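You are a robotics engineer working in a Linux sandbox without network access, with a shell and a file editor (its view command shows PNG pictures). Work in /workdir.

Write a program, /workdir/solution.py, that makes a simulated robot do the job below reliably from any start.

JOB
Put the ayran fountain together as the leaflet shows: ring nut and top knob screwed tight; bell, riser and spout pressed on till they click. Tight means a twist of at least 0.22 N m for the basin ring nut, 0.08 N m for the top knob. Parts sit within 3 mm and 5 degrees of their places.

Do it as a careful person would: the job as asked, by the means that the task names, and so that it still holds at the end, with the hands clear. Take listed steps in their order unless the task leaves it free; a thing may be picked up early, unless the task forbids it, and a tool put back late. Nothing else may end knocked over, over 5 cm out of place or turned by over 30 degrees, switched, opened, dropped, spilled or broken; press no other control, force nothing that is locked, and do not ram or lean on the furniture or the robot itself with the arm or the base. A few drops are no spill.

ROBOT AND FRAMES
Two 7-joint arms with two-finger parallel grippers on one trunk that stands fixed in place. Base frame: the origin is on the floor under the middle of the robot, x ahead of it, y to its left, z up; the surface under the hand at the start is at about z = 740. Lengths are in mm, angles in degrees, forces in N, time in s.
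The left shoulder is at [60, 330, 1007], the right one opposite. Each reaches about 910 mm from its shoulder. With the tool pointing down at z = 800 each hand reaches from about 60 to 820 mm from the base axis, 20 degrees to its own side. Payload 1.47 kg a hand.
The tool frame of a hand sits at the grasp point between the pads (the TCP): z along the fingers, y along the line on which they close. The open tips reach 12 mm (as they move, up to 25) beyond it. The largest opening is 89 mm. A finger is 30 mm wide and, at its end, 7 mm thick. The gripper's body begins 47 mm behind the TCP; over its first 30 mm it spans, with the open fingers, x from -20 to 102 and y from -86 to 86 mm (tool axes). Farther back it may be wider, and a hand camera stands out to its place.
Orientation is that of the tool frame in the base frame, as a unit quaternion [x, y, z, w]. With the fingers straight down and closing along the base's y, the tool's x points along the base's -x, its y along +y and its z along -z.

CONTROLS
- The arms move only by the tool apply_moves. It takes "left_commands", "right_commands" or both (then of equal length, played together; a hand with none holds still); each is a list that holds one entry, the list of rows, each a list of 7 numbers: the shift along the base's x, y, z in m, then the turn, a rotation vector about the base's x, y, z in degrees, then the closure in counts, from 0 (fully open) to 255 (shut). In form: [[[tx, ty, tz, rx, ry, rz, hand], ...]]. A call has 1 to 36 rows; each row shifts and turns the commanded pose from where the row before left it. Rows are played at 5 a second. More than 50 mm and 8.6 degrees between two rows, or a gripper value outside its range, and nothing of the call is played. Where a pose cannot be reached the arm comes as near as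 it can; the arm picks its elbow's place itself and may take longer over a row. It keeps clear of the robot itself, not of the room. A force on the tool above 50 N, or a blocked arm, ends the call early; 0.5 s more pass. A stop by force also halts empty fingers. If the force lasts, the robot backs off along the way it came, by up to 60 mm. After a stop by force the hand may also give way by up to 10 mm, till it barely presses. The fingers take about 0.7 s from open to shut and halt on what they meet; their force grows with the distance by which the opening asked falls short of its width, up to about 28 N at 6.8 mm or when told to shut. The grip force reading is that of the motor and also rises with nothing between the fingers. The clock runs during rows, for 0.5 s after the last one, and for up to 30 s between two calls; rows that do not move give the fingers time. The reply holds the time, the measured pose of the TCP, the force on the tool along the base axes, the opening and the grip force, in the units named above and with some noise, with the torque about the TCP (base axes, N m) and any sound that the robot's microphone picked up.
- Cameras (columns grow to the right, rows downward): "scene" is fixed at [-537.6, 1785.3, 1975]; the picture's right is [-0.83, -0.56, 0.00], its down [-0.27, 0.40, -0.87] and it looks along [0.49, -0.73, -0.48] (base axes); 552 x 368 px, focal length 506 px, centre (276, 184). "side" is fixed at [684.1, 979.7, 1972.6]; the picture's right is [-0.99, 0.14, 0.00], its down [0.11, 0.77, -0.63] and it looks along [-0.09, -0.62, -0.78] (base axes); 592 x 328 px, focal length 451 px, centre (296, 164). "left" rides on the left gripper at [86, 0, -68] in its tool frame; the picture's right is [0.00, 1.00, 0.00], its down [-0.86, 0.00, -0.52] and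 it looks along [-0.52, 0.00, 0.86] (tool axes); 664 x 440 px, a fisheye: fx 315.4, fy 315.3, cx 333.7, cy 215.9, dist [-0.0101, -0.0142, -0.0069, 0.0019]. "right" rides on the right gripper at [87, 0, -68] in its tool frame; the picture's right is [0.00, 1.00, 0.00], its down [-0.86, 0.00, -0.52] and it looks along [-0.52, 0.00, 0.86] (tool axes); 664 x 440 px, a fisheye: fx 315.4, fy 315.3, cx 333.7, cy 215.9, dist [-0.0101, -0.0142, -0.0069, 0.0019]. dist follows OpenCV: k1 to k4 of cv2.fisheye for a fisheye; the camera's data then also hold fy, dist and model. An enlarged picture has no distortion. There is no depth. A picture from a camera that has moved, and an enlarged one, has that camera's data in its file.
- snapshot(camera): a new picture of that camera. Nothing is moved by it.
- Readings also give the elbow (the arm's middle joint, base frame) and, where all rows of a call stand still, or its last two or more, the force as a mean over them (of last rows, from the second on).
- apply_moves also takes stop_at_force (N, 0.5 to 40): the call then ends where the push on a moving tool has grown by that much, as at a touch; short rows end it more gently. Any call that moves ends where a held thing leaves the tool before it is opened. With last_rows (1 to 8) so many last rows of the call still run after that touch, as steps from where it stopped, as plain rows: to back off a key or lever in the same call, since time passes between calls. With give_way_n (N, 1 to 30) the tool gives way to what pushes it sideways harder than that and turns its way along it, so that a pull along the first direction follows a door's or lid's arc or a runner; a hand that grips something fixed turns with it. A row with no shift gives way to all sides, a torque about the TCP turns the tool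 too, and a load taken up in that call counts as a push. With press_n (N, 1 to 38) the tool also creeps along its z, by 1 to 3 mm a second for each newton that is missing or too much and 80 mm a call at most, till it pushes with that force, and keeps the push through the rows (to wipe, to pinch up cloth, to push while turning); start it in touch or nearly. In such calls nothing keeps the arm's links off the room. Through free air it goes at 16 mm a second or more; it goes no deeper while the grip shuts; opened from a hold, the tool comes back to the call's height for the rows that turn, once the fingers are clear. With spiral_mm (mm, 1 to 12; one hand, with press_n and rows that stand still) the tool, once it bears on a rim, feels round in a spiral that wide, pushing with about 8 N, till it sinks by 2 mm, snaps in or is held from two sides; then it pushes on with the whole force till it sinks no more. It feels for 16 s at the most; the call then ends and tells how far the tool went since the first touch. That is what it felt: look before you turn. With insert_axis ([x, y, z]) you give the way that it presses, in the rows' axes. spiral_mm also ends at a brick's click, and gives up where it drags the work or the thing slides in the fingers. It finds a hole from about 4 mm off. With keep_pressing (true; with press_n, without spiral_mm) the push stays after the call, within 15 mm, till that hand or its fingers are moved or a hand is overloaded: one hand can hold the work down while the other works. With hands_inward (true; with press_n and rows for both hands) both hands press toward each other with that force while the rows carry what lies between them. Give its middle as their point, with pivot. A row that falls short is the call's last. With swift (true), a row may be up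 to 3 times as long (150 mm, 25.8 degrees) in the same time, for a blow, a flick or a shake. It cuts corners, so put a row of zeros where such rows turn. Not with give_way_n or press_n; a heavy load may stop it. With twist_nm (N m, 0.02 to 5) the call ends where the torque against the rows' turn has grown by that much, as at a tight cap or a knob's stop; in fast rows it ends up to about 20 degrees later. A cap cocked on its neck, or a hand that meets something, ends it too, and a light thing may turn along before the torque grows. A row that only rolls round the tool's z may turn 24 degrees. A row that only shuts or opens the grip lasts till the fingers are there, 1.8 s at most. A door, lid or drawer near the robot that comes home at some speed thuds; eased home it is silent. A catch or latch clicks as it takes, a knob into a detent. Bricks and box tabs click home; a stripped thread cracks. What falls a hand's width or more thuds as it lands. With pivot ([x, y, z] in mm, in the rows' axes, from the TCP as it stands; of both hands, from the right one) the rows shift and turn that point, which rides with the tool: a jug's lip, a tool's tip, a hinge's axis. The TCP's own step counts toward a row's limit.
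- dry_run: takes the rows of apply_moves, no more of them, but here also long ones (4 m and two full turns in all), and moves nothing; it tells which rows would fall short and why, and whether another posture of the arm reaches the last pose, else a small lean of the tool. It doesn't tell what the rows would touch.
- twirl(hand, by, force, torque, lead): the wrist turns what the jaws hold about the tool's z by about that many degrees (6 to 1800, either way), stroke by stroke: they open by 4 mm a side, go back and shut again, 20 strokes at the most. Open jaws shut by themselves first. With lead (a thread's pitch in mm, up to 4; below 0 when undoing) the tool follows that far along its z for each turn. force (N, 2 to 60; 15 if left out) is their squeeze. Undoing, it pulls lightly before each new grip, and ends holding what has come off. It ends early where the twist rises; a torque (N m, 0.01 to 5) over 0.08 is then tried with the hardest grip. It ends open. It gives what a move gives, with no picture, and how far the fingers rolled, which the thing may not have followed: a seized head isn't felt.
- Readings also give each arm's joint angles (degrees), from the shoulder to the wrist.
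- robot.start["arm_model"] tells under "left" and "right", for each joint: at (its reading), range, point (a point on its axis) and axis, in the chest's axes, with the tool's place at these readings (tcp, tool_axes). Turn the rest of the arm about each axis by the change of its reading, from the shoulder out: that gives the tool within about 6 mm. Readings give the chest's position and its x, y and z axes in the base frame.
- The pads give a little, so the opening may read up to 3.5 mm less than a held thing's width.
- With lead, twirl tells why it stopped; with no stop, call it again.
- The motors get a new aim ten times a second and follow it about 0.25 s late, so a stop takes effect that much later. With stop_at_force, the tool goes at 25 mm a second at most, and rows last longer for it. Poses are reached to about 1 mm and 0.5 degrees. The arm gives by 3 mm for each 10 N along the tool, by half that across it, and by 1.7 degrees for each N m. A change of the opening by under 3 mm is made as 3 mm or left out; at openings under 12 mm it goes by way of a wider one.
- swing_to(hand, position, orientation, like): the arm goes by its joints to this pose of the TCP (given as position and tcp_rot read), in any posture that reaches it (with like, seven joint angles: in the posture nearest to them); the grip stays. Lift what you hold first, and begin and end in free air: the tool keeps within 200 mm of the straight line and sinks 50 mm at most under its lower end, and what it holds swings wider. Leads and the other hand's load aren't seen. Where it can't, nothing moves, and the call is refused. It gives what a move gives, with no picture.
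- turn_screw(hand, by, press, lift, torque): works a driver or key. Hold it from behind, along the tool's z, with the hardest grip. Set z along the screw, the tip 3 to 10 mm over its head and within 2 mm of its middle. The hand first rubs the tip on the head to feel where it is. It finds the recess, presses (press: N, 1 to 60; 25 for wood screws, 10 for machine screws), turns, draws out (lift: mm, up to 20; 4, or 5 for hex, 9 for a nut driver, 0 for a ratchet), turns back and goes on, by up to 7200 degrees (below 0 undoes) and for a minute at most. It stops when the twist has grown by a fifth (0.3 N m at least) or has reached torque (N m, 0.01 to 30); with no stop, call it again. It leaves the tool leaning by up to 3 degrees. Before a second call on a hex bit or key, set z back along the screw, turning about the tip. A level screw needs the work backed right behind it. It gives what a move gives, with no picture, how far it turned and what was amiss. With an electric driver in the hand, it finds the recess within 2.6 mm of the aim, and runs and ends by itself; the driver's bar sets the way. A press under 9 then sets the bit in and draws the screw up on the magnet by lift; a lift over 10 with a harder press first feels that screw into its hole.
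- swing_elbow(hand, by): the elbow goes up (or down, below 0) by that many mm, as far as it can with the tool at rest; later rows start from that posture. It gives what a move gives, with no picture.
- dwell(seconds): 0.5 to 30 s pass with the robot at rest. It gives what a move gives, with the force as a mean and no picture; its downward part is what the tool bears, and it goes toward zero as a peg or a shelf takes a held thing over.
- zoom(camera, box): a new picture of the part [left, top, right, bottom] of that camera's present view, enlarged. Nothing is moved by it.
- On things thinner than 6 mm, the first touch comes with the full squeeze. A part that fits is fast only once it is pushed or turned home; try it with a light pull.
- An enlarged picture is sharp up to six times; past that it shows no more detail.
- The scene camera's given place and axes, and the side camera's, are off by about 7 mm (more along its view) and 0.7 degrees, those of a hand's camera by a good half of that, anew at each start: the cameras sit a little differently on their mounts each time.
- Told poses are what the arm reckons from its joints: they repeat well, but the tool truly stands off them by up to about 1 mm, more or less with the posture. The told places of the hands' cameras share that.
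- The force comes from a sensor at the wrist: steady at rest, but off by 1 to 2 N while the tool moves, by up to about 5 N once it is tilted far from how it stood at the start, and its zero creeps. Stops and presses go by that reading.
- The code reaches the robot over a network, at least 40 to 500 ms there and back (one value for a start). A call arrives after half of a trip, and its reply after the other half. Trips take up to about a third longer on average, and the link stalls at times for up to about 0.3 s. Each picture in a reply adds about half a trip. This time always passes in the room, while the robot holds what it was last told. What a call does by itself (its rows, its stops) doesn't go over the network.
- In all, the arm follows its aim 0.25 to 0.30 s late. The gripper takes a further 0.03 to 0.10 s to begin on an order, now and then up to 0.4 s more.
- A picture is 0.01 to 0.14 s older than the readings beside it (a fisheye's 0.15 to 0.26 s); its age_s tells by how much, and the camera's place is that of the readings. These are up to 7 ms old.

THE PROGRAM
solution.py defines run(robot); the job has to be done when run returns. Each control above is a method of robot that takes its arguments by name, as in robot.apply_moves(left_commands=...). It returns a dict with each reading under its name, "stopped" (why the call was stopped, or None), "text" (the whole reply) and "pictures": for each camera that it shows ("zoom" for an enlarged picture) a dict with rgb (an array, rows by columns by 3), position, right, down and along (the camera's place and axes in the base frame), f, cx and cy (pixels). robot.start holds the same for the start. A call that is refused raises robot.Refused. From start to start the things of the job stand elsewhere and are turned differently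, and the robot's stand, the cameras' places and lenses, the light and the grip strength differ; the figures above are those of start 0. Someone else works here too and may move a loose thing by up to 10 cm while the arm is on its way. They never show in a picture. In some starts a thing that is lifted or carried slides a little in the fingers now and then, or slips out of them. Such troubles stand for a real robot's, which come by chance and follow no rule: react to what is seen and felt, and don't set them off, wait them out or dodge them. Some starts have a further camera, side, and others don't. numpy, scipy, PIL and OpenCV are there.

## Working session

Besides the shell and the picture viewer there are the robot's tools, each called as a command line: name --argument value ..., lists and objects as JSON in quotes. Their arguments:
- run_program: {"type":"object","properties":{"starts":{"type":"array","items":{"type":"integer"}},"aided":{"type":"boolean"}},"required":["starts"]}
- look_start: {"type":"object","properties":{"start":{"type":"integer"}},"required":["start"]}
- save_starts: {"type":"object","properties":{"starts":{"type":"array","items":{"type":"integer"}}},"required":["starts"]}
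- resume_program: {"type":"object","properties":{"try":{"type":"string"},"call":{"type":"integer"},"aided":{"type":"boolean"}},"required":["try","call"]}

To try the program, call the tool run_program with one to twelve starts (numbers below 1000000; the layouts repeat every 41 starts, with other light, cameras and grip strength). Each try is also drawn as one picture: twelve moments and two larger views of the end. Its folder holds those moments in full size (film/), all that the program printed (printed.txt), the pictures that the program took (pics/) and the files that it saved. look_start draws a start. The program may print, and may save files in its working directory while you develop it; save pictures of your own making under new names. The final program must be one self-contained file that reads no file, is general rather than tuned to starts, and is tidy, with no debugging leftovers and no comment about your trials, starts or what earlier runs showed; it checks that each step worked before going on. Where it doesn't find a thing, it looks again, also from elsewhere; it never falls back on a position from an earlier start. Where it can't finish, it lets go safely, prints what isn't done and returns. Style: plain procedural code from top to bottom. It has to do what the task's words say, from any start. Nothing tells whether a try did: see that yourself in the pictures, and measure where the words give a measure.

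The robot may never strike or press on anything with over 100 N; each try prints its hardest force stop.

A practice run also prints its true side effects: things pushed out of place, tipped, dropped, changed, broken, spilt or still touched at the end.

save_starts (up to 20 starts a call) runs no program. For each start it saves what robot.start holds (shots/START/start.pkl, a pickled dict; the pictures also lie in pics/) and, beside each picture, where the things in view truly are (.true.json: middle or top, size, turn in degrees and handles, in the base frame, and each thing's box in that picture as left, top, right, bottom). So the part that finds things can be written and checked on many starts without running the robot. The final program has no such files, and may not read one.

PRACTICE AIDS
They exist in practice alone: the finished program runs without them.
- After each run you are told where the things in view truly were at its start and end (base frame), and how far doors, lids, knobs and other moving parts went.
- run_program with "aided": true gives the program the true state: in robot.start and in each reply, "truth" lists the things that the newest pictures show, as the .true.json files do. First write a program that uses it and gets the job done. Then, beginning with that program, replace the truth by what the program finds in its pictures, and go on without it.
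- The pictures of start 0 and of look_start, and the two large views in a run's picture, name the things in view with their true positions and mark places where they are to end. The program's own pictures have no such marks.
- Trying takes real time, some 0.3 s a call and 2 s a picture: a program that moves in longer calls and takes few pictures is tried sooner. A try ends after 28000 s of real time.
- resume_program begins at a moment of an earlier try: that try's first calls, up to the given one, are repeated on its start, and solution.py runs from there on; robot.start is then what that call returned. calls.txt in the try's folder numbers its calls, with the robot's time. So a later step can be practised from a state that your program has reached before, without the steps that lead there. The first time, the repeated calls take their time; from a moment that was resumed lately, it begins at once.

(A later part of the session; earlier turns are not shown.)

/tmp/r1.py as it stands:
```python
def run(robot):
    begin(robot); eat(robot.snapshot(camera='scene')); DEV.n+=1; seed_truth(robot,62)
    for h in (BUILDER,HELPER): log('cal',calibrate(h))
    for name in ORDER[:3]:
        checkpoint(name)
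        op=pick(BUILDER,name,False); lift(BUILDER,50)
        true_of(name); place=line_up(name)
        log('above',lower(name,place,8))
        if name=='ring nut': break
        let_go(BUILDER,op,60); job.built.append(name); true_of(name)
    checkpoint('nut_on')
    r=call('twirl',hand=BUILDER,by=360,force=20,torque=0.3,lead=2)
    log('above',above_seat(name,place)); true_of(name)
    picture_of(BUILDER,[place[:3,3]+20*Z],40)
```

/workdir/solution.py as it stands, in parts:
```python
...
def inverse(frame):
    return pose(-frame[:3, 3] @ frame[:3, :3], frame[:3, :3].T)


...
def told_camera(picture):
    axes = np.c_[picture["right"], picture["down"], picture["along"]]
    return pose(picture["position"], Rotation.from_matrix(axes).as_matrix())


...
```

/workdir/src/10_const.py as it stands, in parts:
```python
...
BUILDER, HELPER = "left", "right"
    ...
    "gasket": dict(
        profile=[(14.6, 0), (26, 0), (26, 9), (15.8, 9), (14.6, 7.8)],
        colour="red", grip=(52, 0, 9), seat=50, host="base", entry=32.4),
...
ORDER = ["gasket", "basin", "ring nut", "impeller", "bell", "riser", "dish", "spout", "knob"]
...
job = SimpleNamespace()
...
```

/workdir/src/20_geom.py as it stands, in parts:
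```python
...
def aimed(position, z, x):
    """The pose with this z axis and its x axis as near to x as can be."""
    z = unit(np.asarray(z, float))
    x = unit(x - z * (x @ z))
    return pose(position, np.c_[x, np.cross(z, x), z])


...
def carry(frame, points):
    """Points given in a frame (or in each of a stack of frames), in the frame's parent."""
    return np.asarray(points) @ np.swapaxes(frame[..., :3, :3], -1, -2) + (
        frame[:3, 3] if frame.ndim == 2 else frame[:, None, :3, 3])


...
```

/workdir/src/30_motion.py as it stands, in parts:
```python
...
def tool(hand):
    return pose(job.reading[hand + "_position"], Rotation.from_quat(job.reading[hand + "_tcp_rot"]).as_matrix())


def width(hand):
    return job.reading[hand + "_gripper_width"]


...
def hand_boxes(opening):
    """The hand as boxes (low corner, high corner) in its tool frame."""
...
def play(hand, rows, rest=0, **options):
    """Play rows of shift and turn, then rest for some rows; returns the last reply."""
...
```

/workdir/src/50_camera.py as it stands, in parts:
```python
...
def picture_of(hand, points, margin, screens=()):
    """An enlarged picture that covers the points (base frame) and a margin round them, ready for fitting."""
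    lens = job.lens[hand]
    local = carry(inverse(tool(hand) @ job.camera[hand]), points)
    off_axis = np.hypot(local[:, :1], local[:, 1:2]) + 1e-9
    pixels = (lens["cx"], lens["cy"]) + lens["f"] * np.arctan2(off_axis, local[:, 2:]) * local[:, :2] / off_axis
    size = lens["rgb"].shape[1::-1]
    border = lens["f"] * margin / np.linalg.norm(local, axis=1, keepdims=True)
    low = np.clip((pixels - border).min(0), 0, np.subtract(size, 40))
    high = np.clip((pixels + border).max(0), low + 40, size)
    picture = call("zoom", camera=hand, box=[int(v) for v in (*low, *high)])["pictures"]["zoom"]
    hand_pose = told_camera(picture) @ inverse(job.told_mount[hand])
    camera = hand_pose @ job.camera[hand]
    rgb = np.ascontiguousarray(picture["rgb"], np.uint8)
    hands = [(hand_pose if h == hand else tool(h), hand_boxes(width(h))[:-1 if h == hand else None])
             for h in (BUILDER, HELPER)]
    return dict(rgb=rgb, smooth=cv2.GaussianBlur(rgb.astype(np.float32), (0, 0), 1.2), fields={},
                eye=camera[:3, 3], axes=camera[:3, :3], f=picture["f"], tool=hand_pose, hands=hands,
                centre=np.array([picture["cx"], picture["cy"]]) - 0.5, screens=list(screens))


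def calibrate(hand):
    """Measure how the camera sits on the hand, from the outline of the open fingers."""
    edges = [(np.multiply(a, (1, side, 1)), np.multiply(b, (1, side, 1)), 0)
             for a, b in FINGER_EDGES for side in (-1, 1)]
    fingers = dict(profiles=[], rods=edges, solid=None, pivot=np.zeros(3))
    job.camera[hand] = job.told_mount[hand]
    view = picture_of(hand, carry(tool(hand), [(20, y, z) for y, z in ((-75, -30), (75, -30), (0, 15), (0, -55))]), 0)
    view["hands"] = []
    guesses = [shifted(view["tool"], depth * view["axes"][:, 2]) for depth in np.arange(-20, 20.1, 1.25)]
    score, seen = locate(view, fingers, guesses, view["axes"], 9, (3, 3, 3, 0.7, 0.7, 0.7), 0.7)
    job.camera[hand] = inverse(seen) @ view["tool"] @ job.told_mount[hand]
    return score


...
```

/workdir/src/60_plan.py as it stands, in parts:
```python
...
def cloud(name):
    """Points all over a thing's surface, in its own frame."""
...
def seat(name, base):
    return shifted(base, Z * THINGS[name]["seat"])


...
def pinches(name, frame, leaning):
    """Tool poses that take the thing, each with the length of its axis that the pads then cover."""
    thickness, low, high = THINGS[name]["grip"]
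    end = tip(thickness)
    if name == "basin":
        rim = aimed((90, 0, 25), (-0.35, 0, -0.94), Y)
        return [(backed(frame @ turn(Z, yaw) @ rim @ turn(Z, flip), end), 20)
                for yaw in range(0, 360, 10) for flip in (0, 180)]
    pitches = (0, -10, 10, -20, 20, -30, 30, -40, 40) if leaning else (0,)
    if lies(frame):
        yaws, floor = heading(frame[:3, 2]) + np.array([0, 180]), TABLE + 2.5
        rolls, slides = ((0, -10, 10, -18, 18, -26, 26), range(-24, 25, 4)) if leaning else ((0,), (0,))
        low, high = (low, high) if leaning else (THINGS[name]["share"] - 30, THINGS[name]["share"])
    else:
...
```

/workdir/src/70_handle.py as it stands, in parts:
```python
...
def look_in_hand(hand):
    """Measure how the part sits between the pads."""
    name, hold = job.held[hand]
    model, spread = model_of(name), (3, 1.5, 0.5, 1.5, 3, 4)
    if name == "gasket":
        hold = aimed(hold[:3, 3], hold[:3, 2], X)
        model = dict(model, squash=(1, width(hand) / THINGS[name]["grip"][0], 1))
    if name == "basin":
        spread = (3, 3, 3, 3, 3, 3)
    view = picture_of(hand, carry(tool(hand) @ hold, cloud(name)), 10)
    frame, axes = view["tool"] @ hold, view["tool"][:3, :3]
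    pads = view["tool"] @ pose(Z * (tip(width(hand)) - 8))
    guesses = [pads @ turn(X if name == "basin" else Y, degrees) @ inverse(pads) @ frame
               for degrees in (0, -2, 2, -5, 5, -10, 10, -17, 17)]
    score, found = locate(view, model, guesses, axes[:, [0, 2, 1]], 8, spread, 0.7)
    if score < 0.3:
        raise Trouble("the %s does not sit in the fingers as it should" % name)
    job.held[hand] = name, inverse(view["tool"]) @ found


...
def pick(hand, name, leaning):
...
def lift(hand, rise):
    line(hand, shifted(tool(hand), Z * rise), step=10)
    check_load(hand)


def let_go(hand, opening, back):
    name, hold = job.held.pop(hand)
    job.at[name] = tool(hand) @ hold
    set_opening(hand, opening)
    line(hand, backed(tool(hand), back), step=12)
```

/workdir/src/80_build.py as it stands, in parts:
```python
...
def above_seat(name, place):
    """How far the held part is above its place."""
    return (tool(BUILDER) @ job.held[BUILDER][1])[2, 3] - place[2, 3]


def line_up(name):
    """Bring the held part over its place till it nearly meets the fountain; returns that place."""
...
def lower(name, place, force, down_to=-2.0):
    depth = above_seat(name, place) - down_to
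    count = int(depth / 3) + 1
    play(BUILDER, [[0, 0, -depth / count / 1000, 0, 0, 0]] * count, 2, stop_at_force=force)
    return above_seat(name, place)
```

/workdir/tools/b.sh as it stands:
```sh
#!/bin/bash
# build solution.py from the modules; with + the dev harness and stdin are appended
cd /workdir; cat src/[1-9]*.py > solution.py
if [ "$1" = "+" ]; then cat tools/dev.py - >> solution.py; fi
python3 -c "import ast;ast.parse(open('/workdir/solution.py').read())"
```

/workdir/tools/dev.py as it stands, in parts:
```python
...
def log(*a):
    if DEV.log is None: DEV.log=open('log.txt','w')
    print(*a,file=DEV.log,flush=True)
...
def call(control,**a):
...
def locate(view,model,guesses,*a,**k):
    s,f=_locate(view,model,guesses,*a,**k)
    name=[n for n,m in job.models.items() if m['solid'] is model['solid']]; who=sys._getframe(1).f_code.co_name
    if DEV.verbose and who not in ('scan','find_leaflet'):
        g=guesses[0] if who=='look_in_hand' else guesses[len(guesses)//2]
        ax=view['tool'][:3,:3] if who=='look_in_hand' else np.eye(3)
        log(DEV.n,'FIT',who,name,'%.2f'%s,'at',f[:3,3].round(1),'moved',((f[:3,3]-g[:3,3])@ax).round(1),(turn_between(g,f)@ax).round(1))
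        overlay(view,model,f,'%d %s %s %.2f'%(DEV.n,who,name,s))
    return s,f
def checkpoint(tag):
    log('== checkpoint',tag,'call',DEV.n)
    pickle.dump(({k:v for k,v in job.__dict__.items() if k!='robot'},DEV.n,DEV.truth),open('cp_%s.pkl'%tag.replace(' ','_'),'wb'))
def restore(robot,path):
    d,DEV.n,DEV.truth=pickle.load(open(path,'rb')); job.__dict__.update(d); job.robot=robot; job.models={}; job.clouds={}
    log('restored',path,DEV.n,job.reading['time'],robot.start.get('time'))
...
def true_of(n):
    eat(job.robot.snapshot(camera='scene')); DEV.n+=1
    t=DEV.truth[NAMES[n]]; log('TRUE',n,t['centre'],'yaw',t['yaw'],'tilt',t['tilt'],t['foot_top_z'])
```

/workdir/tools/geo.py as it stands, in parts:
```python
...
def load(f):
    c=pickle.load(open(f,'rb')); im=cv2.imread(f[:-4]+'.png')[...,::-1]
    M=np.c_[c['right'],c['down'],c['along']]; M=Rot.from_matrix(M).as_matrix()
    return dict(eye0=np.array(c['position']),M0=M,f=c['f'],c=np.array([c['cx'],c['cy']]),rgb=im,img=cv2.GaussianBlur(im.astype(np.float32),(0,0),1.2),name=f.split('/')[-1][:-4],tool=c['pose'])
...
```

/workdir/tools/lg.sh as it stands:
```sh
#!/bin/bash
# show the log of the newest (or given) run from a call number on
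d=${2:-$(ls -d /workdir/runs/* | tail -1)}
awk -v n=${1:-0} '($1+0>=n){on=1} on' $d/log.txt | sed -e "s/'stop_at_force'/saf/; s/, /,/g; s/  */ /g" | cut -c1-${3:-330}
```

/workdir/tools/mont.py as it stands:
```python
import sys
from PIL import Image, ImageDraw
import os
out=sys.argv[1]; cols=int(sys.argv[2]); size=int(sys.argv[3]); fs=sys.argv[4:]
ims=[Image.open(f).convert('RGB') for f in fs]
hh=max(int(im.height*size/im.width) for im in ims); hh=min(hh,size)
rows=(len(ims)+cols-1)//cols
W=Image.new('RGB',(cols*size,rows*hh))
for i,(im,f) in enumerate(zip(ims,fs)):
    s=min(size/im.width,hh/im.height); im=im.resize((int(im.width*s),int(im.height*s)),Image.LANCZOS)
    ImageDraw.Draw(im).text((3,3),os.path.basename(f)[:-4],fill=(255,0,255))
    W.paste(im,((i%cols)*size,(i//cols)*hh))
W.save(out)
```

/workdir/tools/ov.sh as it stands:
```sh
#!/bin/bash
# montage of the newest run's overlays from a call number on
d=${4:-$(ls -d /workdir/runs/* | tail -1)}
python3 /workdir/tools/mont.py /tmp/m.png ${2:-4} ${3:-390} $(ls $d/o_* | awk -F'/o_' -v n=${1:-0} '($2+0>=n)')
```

```bash
cd /workdir && tools/lg.sh 16 "" 400; tools/ov.sh 16 3 520
```

```text
17 t32 apply l 14 [563.6,98.1,885.1] F [-0.2,0.1,-0.2] T [-0.01,-0.03,0.0] w 49.1 g 5.3 | 
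18 FIT look_in_hand ['gasket'] 0.80 at [563.7 97.9 861.2] moved [-1.7 -0.1 -0.6] [0.2 0.4 0.4]
19 FIT look_at_host ['base'] 0.79 at [588.2 85.6 740. ] moved [ 2.2 -1.4 0. ] [ 0. -0. -0.7]
20 t34 apply l 9 [590.1,86.0,871.8] F [0.0,0.1,0.0] T [-0.01,0.01,0.0] w 49.1 g 4.5 | 
21 t36 apply l {saf: 5} 7 [590.3,87.3,850.2] F [-0.1,0.3,0.2] T [-0.04,-0.01,0.0] w 51.9 g 11.4 | 
22 t38 apply l {saf: 8} 15 [590.7,88.1,840.0] F [0.4,1.8,-0.5] T [0.03,-0.02,0.0] w 51.9 g 13.1 | stopped in row 7 (left hand): TOUCH
above 25.997168605014167
23 t39 apply l 1 [589.8,87.3,840.1] F [-0.1,0.2,0.3] T [-0.03,-0.01,0.0] w 72.4 g 0.0 | 
24 t41 apply l 6 [590.7,87.8,900.4] F [-0.1,0.2,0.1] T [-0.02,0.0,0.0] w 72.4 g 0.0 | 
TRUE gasket [589.0,88.0,819.0] yaw 97.0 tilt 29 [799.0,838.0]
== checkpoint basin call 25
26 t43 apply l 1 [590.7,87.8,900.3] F [0.0,0.0,0.2] T [0.0,0.01,0.0] w 23.9 g 0.0 | 
27 t48 apply l 22 [622.0,549.1,843.0] F [0.0,0.0,0.0] T [-0.01,0.02,0.01] w 23.9 g 0.0 | 
28 FIT look_closely ['basin'] 0.84 at [707.1 461.8 739.6] moved [ 2.1 -1.2 -0.4] [ 0. -0. -0.]
29 t49 apply l 1 [622.0,549.1,843.1] F [-0.1,0.0,0.1] T [0.0,0.0,0.01] w 23.9 g 0.0 | 
30 t50 apply l 3 [627.4,543.8,829.7] F [0.0,0.0,-0.2] T [-0.01,0.02,0.01] w 23.9 g 0.0 | 
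31 t53 apply l {saf: 6} 10 [639.3,532.4,787.8] F [0.1,0.0,-0.1] T [0.0,0.03,0.01] w 23.9 g 0.0 | 
32 t54 apply l 1 [640.4,532.3,788.4] F [0.9,-1.4,1.6] T [-0.41,-0.53,-0.1] w 5.2 g 26.8 | 
33 t55 apply l 3 [640.2,532.8,788.3] F [0.9,-1.6,1.8] T [-0.45,-0.57,-0.12] w 5.2 g 26.9 | 
34 t58 apply l 7 [638.8,533.4,837.6] F [0.0,0.0,-4.1] T [0.28,0.27,0.01] w 5.2 g 27.0 | 
TRUE basin [704.0,465.0,814.0] yaw 85.0 tilt 3 [776.0,853.0]
36 t63 apply l 23 [434.4,162.5,908.2] F [-0.1,0.0,-4.2] T [0.4,0.06,0.01] w 5.2 g 27.2 | 
37 FIT look_in_hand ['basin'] 0.81 at [449.6 68.3 856.1] moved [-0.7 -3.6 2.3] [ 2.3 -0.1 -0. ]
38 FIT look_at_host ['base'] 0.71 at [588.8 85.6 740.4] moved [ 2.8 -1.4 0.4] [-0. -0. -0.1]
39 t67 apply l 13 [575.6,182.2,894.3] F [-0.1,-0.2,-4.0] T [0.42,0.06,0.02] w 5.2 g 27.5 | 
40 t68 apply l {saf: 5} 7 [575.4,181.7,878.8] F [0.0,0.0,-3.9] T [0.4,0.08,0.01] w 5.2 g 26.9 | stopped in row 6 (left hand): TOUCH
41 t70 apply l 3 [575.1,181.7,875.6] F [-0.1,-0.1,-4.1] T [0.41,0.06,0.02] w 5.2 g 26.5 | 
42 t71 apply l 3 [575.5,181.8,875.2] F [0.0,0.0,-4.3] T [0.38,0.07,0.02] w 5.2 g 26.7 | 
43 t72 apply l 3 [575.8,181.9,874.2] F [0.1,0.0,-4.3] T [0.38,0.08,0.01] w 5.2 g 26.9 | 
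44 t75 apply l {saf: 8} 12 [575.5,182.0,846.7] F [-0.9,0.7,-3.4] T [0.4,0.05,-0.07] w 5.2 g 26.9 | stopped in row 12 (left hand): TOUCH
above 0.09425174245575363
45 t76 apply l 1 [575.6,182.0,846.9] F [0.0,0.0,-0.1] T [-0.01,0.01,0.02] w 23.9 g 0.0 | 
46 t78 apply l 7 [572.2,206.0,901.1] F [0.0,-0.1,-0.1] T [0.0,0.01,0.01] w 23.9 g 0.1 | 
TRUE basin [587.0,87.0,829.0] yaw 48.0 tilt 0 [799.0,859.0]
== checkpoint ring nut call 47
48 t80 apply l 1 [571.5,206.4,900.9] F [-0.1,0.1,0.0] T [-0.01,-0.01,0.02] w 62.9 g 0.0 | 
49 t83 apply l 13 [375.8,349.5,828.0] F [0.2,0.0,0.0] T [0.0,0.04,0.0] w 62.9 g 0.1 | 
50 FIT look_closely ['ring nut'] 0.70 at [378.2 349.6 739.7] moved [ 2.2 -0.4 -0.3] [ 0. -0. 0.]
51 t84 apply l 1 [375.9,349.5,828.0] F [0.1,0.0,0.0] T [0.0,0.02,0.0] w 62.9 g 0.2 | 
52 t85 apply l 4 [378.0,350.1,794.5] F [-0.1,0.0,-0.2] T [0.0,-0.01,0.01] w 62.9 g 0.0 | 
53 t87 apply l {saf: 6} 7 [378.2,349.5,767.3] F [0.1,0.0,0.0] T [0.0,0.02,0.01] w 62.9 g 0.0 | 
54 t88 apply l 1 [378.1,349.5,767.2] F [0.0,0.0,0.0] T [0.01,0.01,0.01] w 42.8 g 22.4 | 
55 t90 apply l 3 [378.1,349.6,767.3] F [0.0,0.0,-0.1] T [0.01,0.01,0.01] w 42.8 g 22.5 | 
56 t92 apply l 7 [378.0,349.2,816.9] F [0.1,-0.1,-0.3] T [0.02,0.02,0.0] w 42.8 g 22.2 | 
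TRUE ring nut [376.0,349.0,797.0] yaw 160.0 tilt 0 [789.0,805.0]
58 t97 apply l 24 [563.6,97.6,887.6] F [-0.1,0.1,-0.2] T [0.0,0.0,0.0] w 42.8 g 22.4 | 
59 FIT look_in_hand ['ring nut'] 0.68 at [563.2 97.8 859.9] moved [-2.5 -0.1 0.1] [ 0.1 0.1 -0. ]
60 FIT look_at_host ['base'] 0.70 at [588.1 85.9 739.8] moved [ 2.1 -1.1 -0.2] [ 0. -0. -0.5]
61 t99 apply l 4 [590.0,84.9,875.2] F [0.0,-0.2,-0.2] T [0.05,0.01,0.01] w 42.8 g 23.2 | 
62 t101 apply l {saf: 5} 7 [590.9,84.9,853.8] F [0.0,0.0,0.0] T [0.0,0.02,0.01] w 42.8 g 21.9 | 
63 t102 apply l 3 [589.3,84.5,854.0] F [-0.1,-0.1,-0.3] T [0.02,0.01,0.01] w 42.8 g 22.5 | 
64 t104 apply l 3 [590.7,84.9,853.7] F [-0.1,0.0,-0.1] T [0.0,-0.01,0.0] w 42.8 g 22.2 | 
65 t105 apply l 3 [590.5,84.7,853.7] F [-0.2,0.0,0.0] T [0.01,-0.01,0.0] w 42.8 g 22.4 | 
66 t107 apply l {saf: 8} 11 [591.5,84.0,840.8] F [0.0,-0.2,0.2] T [0.02,-0.01,0.01] w 42.8 g 22.6 | stopped in row 8 (left hand): TOUCH
above 10.870100994822906
== checkpoint nut_on call 66
67 t136 twirl l {'by': 360,'force': 20,'torque': 0.3,'lead': 2} [586.9,86.0,841.4] F [0.0,-0.1,-0.1] T [0.03,0.0,0.01] w 64.0 g 0.0 | fingers rolled: 360.0 / strokes: 4
above 11.470524628838348
TRUE ring nut [590.0,86.0,822.0] yaw 122.0 tilt 28 [801.0,843.0]
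```

View /tmp/m.png

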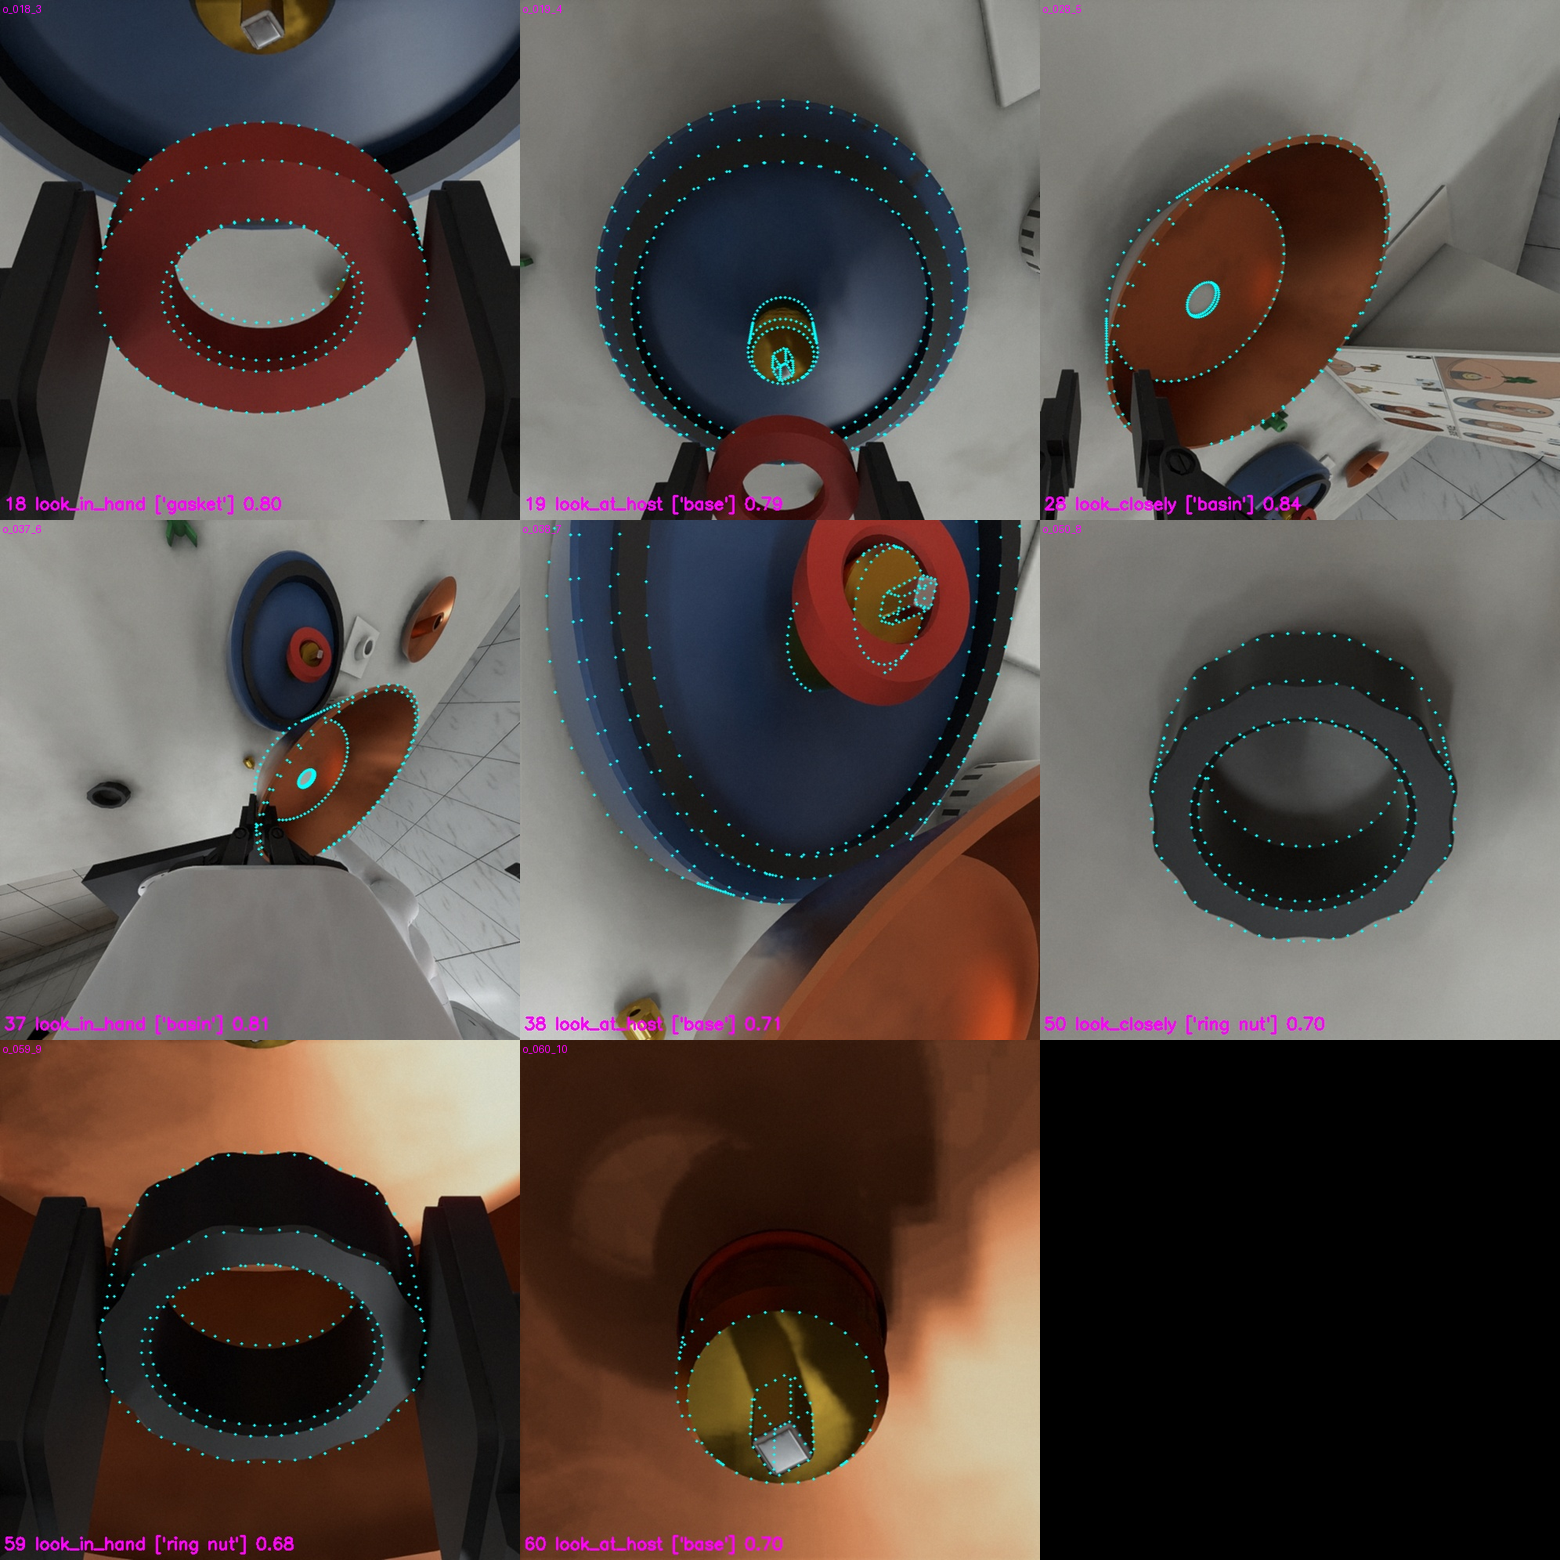

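```bash
cd /workdir && cat > /tmp/t2.py <<'E'
import sys,pickle,json,glob; sys.path.insert(0,'/workdir')
from solution import *
d,_,_=pickle.load(open('runs/016_start17/cp_nut_on.pkl','rb'))
M=d['told_mount']['left']; print(M.round(3))
for f in sorted(glob.glob('runs/016_start17/pics/*zoom.json'))[2:]:
    j=json.load(open(f)); T=told_camera(j)@inverse(M); print(f[-13:],T[:3,3].round(1),T[:3,2].round(3),j['age_s'],j['f'])
print(d['held']['left'][1].round(2))
E
python3 /tmp/t2.py
```

```text
[[ 1.0000e-03 -8.5600e-01 -5.1700e-01  8.4037e+01]
 [ 1.0000e+00  1.0000e-03  0.0000e+00 -1.6800e-01]
 [ 1.0000e-03 -5.1700e-01  8.5600e-01 -6.5837e+01]
 [ 0.0000e+00  0.0000e+00  0.0000e+00  1.0000e+00]]
011_zoom.json [371.7 208.9 824.8] [-0.004 -0.002 -1.   ] 0.168 1419.5
021_zoom.json [565.6  97.1 885.3] [ 0.003 -0.008 -1.   ] 0.181 1077.8
022_zoom.json [565.6  97.2 885.2] [ 0.003 -0.008 -1.   ] 0.153 496.5
034_zoom.json [623.9 549.6 842.8] [ 0.247 -0.254 -0.935] 0.169 363.7
045_zoom.json [436.6 162.3 907.9] [ 0.056 -0.359 -0.932] 0.159 154.8
046_zoom.json [436.7 162.4 908. ] [ 0.056 -0.359 -0.932] 0.172 618.8
060_zoom.json [377.9 349.4 827.6] [ 0.002  0.001 -1.   ] 0.174 1611.9
072_zoom.json [565.5  96.7 887.3] [-0.008  0.    -1.   ] 0.162 1224.2
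073_zoom.json [565.5  96.7 887.5] [-0.008  0.    -1.   ] 0.168 1533.8
084_zoom.json [589.1  85.2 840.9] [-0.001  0.005 -1.   ] 0.163 941.2
[[-0.87 -0.5  -0.   -2.38]
 [-0.5   0.87  0.   -0.06]
 [ 0.    0.   -1.   27.44]
 [ 0.    0.    0.    1.  ]]
```

```bash
cd /workdir && python3 - <<'E'
p='src/50_camera.py'; s=open(p).read()
s=s.replace('''    hand_pose = told_camera(picture) @ inverse(job.told_mount[hand])
    camera = hand_pose @ job.camera[hand]
''','''    camera = tool(hand) @ job.camera[hand]
''')
s=s.replace('''[(hand_pose if h == hand else tool(h), hand_boxes(width(h))[:-1 if h == hand else None])
             for h in (BUILDER, HELPER)]''','''[(tool(h), hand_boxes(width(h))[:-1 if h == hand else None]) for h in (BUILDER, HELPER)]''')
s=s.replace("tool=hand_pose, ","")
s=s.replace('view["tool"]','tool(hand)')
open(p,'w').write(s)
p='src/70_handle.py'; s=open(p).read()
s=s.replace('view["tool"]','tool(hand)')
s=s.replace('''    view = picture_of(hand, carry(tool(hand) @ hold, cloud(name)), 10)
    frame, axes = tool(hand) @ hold, tool(hand)[:3, :3]
''','''    frame, axes = tool(hand) @ hold, tool(hand)[:3, :3]
    view = picture_of(hand, carry(frame, cloud(name)[np.hypot(*cloud(name).T[:2]) < 75]), 10)
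''')
open(p,'w').write(s)
p='src/60_plan.py'; s=open(p).read()
s=s.replace("aimed((90, 0, 25), (-0.35, 0, -0.94), Y)","aimed((89.5, 0, 25), (-0.38, 0, -0.925), Y)")
open(p,'w').write(s)
p='src/10_const.py'; s=open(p).read()
s=s.replace("profile=[(14.6, 0), (26, 0), (26, 9), (15.8, 9), (14.6, 7.8)]","profile=[(15.8, 0), (26, 0), (26, 9), (15.8, 9), (14.6, 7.8), (14.6, 1.2)]")
open(p,'w').write(s)
p='tools/dev.py'; s=open(p).read()
s=s.replace("view['tool'][:3,:3] if","tool(sys._getframe(1).f_locals['hand'])[:3,:3] if")
open(p,'w').write(s)
E
tools/b.sh + < /tmp/r1.py
```

```text
(no output)
```

run_program --starts '[17]' --aided true

```text
start 17: the program ran to its end; ended at 131 s after 70 calls; force stops 0; side effects: none; picture: runs/017_start17/film.png
truly, at the start (base frame, mm): fountain base middle [586.0, 87.0, 788.0], turned 4.0 degrees; basin gasket middle [370.0, 210.0, 744.0], turned 40.0 degrees; copper basin middle [705.0, 463.0, 770.0], turned 84.0 degrees; pump impeller middle [672.0, 218.0, 749.0], turned 66.0 degrees; foam dish middle [726.0, -220.0, 756.0], turned -28.0 degrees; basin ring nut middle [376.0, 350.0, 748.0], turned 160.0 degrees; pump bell middle [553.0, -66.0, 770.0], turned -89.0 degrees; riser tube middle [559.0, -167.0, 753.0], turned -62.0 degrees; twin spout middle [447.0, -119.0, 754.0], turned -63.0 degrees; top knob middle [428.0, 121.0, 751.0], turned -144.0 degrees; tube stand middle [655.0, -75.0, 751.0], turned -90.0 degrees
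truly, at the end (base frame, mm): fountain base middle [586.0, 87.0, 788.0], turned 4.0 degrees; basin gasket middle [586.0, 87.0, 794.0], turned 93.0 degrees; copper basin middle [587.0, 88.0, 829.0], turned 48.0 degrees; pump impeller middle [672.0, 218.0, 749.0], turned 66.0 degrees; foam dish middle [726.0, -220.0, 756.0], turned -28.0 degrees; basin ring nut middle [586.0, 87.0, 815.0], turned 124.0 degrees; pump bell middle [553.0, -66.0, 770.0], turned -89.0 degrees; riser tube middle [559.0, -167.0, 753.0], turned -62.0 degrees; twin spout middle [447.0, -119.0, 754.0], turned -63.0 degrees; top knob middle [428.0, 121.0, 751.0], turned -144.0 degrees; tube stand middle [655.0, -75.0, 751.0], turned -90.0 degrees; leaflet middle [872.0, 110.0, 873.0], turned -83.0 degrees
```

```bash
cd /workdir && tools/lg.sh 9 "" 400 | grep -E "FIT|TRUE|above|saf|twirl|==|stopped"
```

```text
9 FIT look_closely ['gasket'] 0.96 at [370.2 209.2 739.8] moved [ 0.2 -0.8 -0.2] [-0. -0. 0.]
12 t24 apply l {saf: 6} 7 [370.6,209.3,764.9] F [0.1,0.1,0.2] T [-0.01,0.02,0.0] w 72.0 g 0.1 | 
TRUE gasket [370.0,210.0,794.0] yaw 40.0 tilt 0 [790.0,799.0]
18 FIT look_in_hand ['gasket'] 0.88 at [563. 97.8 860.6] moved [ 0.4 -0.1 -0.5] [0.2 0.4 0.2]
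19 FIT look_at_host ['base'] 0.80 at [586.3 86.6 739.8] moved [ 0.3 -0.4 -0.2] [ 0. -0. -0.7]
21 t37 apply l {saf: 5} 7 [586.6,87.1,851.1] F [0.0,0.3,0.2] T [-0.04,0.0,0.0] w 51.9 g 11.3 | 
25 t44 apply l {saf: 8} 15 [586.7,86.4,814.8] F [-2.7,1.0,6.1] T [0.04,0.05,0.02] w 51.9 g 13.7 | 
above 0.16485944656233187
TRUE gasket [586.0,87.0,794.0] yaw 93.0 tilt 0 [790.0,799.0]
== checkpoint basin call 28
31 FIT look_closely ['basin'] 0.82 at [705.1 461.2 739.8] moved [ 0.1 -1.8 -0.2] [ 0. -0. -0.]
34 t60 apply l {saf: 6} 10 [636.1,532.0,787.2] F [-0.2,0.0,0.0] T [-0.01,0.0,0.02] w 23.9 g 0.1 | 
TRUE basin [702.0,464.0,816.0] yaw 83.0 tilt 2 [783.0,850.0]
40 FIT look_in_hand ['basin'] 0.53 at [446.7 66.4 857.7] moved [-1. -3.1 1.3] [ 2.4 -0. -0. ]
41 FIT look_at_host ['base'] 0.74 at [586.3 85.9 740.3] moved [ 0.3 -1.1 0.3] [-0. -0. -0.4]
43 t75 apply l {saf: 5} 7 [571.7,183.3,872.4] F [0.0,-0.1,-4.1] T [0.41,0.08,0.01] w 5.6 g 27.6 | 
44 t78 apply l {saf: 8} 12 [572.0,183.5,846.1] F [-1.2,0.0,2.1] T [0.25,0.08,-0.05] w 5.6 g 27.2 | 
above 1.629168660307073
TRUE basin [587.0,88.0,829.0] yaw 48.0 tilt 0 [799.0,859.0]
== checkpoint ring nut call 47
50 FIT look_closely ['ring nut'] 0.72 at [375.7 349.6 739.8] moved [-0.3 -0.4 -0.2] [ 0. -0. 0.]
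54 t92 apply l {saf: 6} 7 [375.3,350.0,767.5] F [0.1,0.0,0.1] T [0.0,0.02,0.0] w 62.9 g 0.1 | 
TRUE ring nut [376.0,351.0,798.0] yaw 160.0 tilt 0 [790.0,806.0]
60 FIT look_in_hand ['ring nut'] 0.70 at [562.7 97.7 859.8] moved [-0.5 -0. 0.3] [ 0. -0.3 -0. ]
61 FIT look_at_host ['base'] 0.69 at [586. 86.9 739.6] moved [-0. -0.1 -0.4] [ 0. -0. -0.5]
63 t106 apply l {saf: 5} 7 [585.8,87.2,854.2] F [0.0,0.1,-0.2] T [-0.01,0.02,0.01] w 42.8 g 22.9 | 
67 t112 apply l {saf: 8} 11 [585.3,86.8,836.2] F [0.0,-0.1,0.4] T [0.08,0.02,0.0] w 42.8 g 22.1 | stopped in row 8 (left hand): TOUCH
above 5.99530110978003
== checkpoint nut_on call 67
68 t131 twirl l {'by': 360,'force': 20,'torque': 0.3,'lead': 2} [586.6,86.7,835.4] F [0.1,-0.2,0.0] T [0.03,0.03,0.0] w 64.0 g 0.0 | fingers rolled: 360.0 / strokes: 3
above 5.1968033028492755
TRUE ring nut [586.0,87.0,815.0] yaw 124.0 tilt 0 [807.0,823.0]
```

```bash
cd /workdir && python3 - <<'E'
p='tools/dev.py'; s=open(p).read()
s=s.replace("restore(robot,path):","restore(robot,path):\n    import glob; path=glob.glob('/workdir/runs/'+path)[0]")
open(p,'w').write(s)
E
tools/b.sh + <<'E'
def run(robot):
    restore(robot,'017*/cp_nut_on.pkl'); name='ring nut'; place=seat(name,job.at['base'])
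    for i in range(3):
        r=call('twirl',hand=BUILDER,by=1500,force=20,torque=0.3,lead=2)
        log('above',above_seat(name,place)); true_of(name)
        if 'twist' in r['text'] or 'tight' in r['text']: break
    let_go(BUILDER,62,60); job.built.append(name)
    for name in ORDER[3:5]:
        checkpoint(name)
        op=pick(BUILDER,name,False); lift(BUILDER,50); true_of(name)
        place=line_up(name)
        log('above',lower(name,place,8)); true_of(name)
        checkpoint(name+'_on')
        if name=='bell': break
        let_go(BUILDER,op,60); job.built.append(name); true_of(name)
    r=play(BUILDER,[],10,press_n=15); log('above',above_seat(name,place)); true_of(name)
    r=play(BUILDER,[],10,press_n=25); log('above',above_seat(name,place)); true_of(name)
E
```

```text
(no output)
```

resume_program --try "017_start17" --call 67 --aided true

```text
start 17: the program crashed; ended at 276 s after 8 calls; force stops 0; side effects: none; picture: runs/018_start17/film.png
truly, at the start (base frame, mm): fountain base middle [586.0, 87.0, 788.0], turned 4.0 degrees; basin gasket middle [370.0, 210.0, 744.0], turned 40.0 degrees; copper basin middle [705.0, 463.0, 770.0], turned 84.0 degrees; pump impeller middle [672.0, 218.0, 749.0], turned 66.0 degrees; foam dish middle [726.0, -220.0, 756.0], turned -28.0 degrees; basin ring nut middle [376.0, 350.0, 748.0], turned 160.0 degrees; pump bell middle [553.0, -66.0, 770.0], turned -89.0 degrees; riser tube middle [559.0, -167.0, 753.0], turned -62.0 degrees; twin spout middle [447.0, -119.0, 754.0], turned -63.0 degrees; top knob middle [428.0, 121.0, 751.0], turned -144.0 degrees; tube stand middle [655.0, -75.0, 751.0], turned -90.0 degrees
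truly, at the end (base frame, mm): fountain base middle [586.0, 87.0, 788.0], turned 4.0 degrees; basin gasket middle [586.0, 87.0, 794.0], turned 93.0 degrees; copper basin middle [587.0, 88.0, 829.0], turned 48.0 degrees; pump impeller middle [672.0, 218.0, 749.0], turned 66.0 degrees; foam dish middle [726.0, -220.0, 756.0], turned -28.0 degrees; basin ring nut middle [586.0, 87.0, 810.0], turned 117.0 degrees; pump bell middle [553.0, -66.0, 770.0], turned -89.0 degrees; riser tube middle [559.0, -167.0, 753.0], turned -62.0 degrees; twin spout middle [447.0, -119.0, 754.0], turned -63.0 degrees; top knob middle [428.0, 121.0, 751.0], turned -144.0 degrees; tube stand middle [655.0, -75.0, 751.0], turned -90.0 degrees; leaflet middle [872.0, 110.0, 873.0], turned -83.0 degrees
Traceback (most recent call last):
  File "solution.py", line 975, in run
    op=pick(BUILDER,name,False); lift(BUILDER,50); true_of(name)
  File "solution.py", line 800, in pick
    raise Trouble("no room to take the %s" % name)
<run_path>.Trouble: no room to take the impeller
```

```bash
cd /workdir && tools/lg.sh 0 "" 500 | grep -E "FIT|TRUE|above|saf|twirl|==|stopped|press|restor"; tools/ov.sh 0 3 440
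```

```text
restored /workdir/runs/017_start17/cp_nut_on.pkl 67 111.6 111.6
68 t177 twirl l {'by': 1500,'force': 20,'torque': 0.3,'lead': 2} [586.4,86.8,835.1] F [0.1,0.0,-0.2] T [0.02,0.02,0.0] w 64.0 g 0.0 | fingers rolled: 1080.0 / strokes: 7
above 4.895421307663582
TRUE ring nut [586.0,87.0,813.0] yaw 124.0 tilt 0 [805.0,821.0]
70 t239 twirl l {'by': 1500,'force': 20,'torque': 0.3,'lead': 2} [586.8,86.8,834.7] F [0.0,0.0,0.0] T [0.0,0.02,0.0] w 64.0 g 0.1 | fingers rolled: 900.0 / strokes: 6
above 4.495996785819216
TRUE ring nut [586.0,87.0,810.0] yaw -56.0 tilt 0 [802.0,818.0]
72 t273 twirl l {'by': 1500,'force': 20,'torque': 0.3,'lead': 2} [586.9,86.6,834.7] F [0.1,0.0,0.0] T [0.01,0.03,0.0] w 64.0 g 0.0 | fingers rolled: 182.0 / strokes: 4 / stopped: the twist at the wrist rose to the torque asked for
above 4.50069804778002
TRUE ring nut [586.0,87.0,810.0] yaw 117.0 tilt 0 [802.0,818.0]
== checkpoint impeller call 75ls: cannot access '/workdir/runs/018_start17/o_*': No such file or directory
Traceback (most recent call last):
  File "/workdir/tools/mont.py", line 6, in <module>
    hh=max(int(im.height*size/im.width) for im in ims); hh=min(hh,size)
ValueError: max() iterable argument is empty
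```

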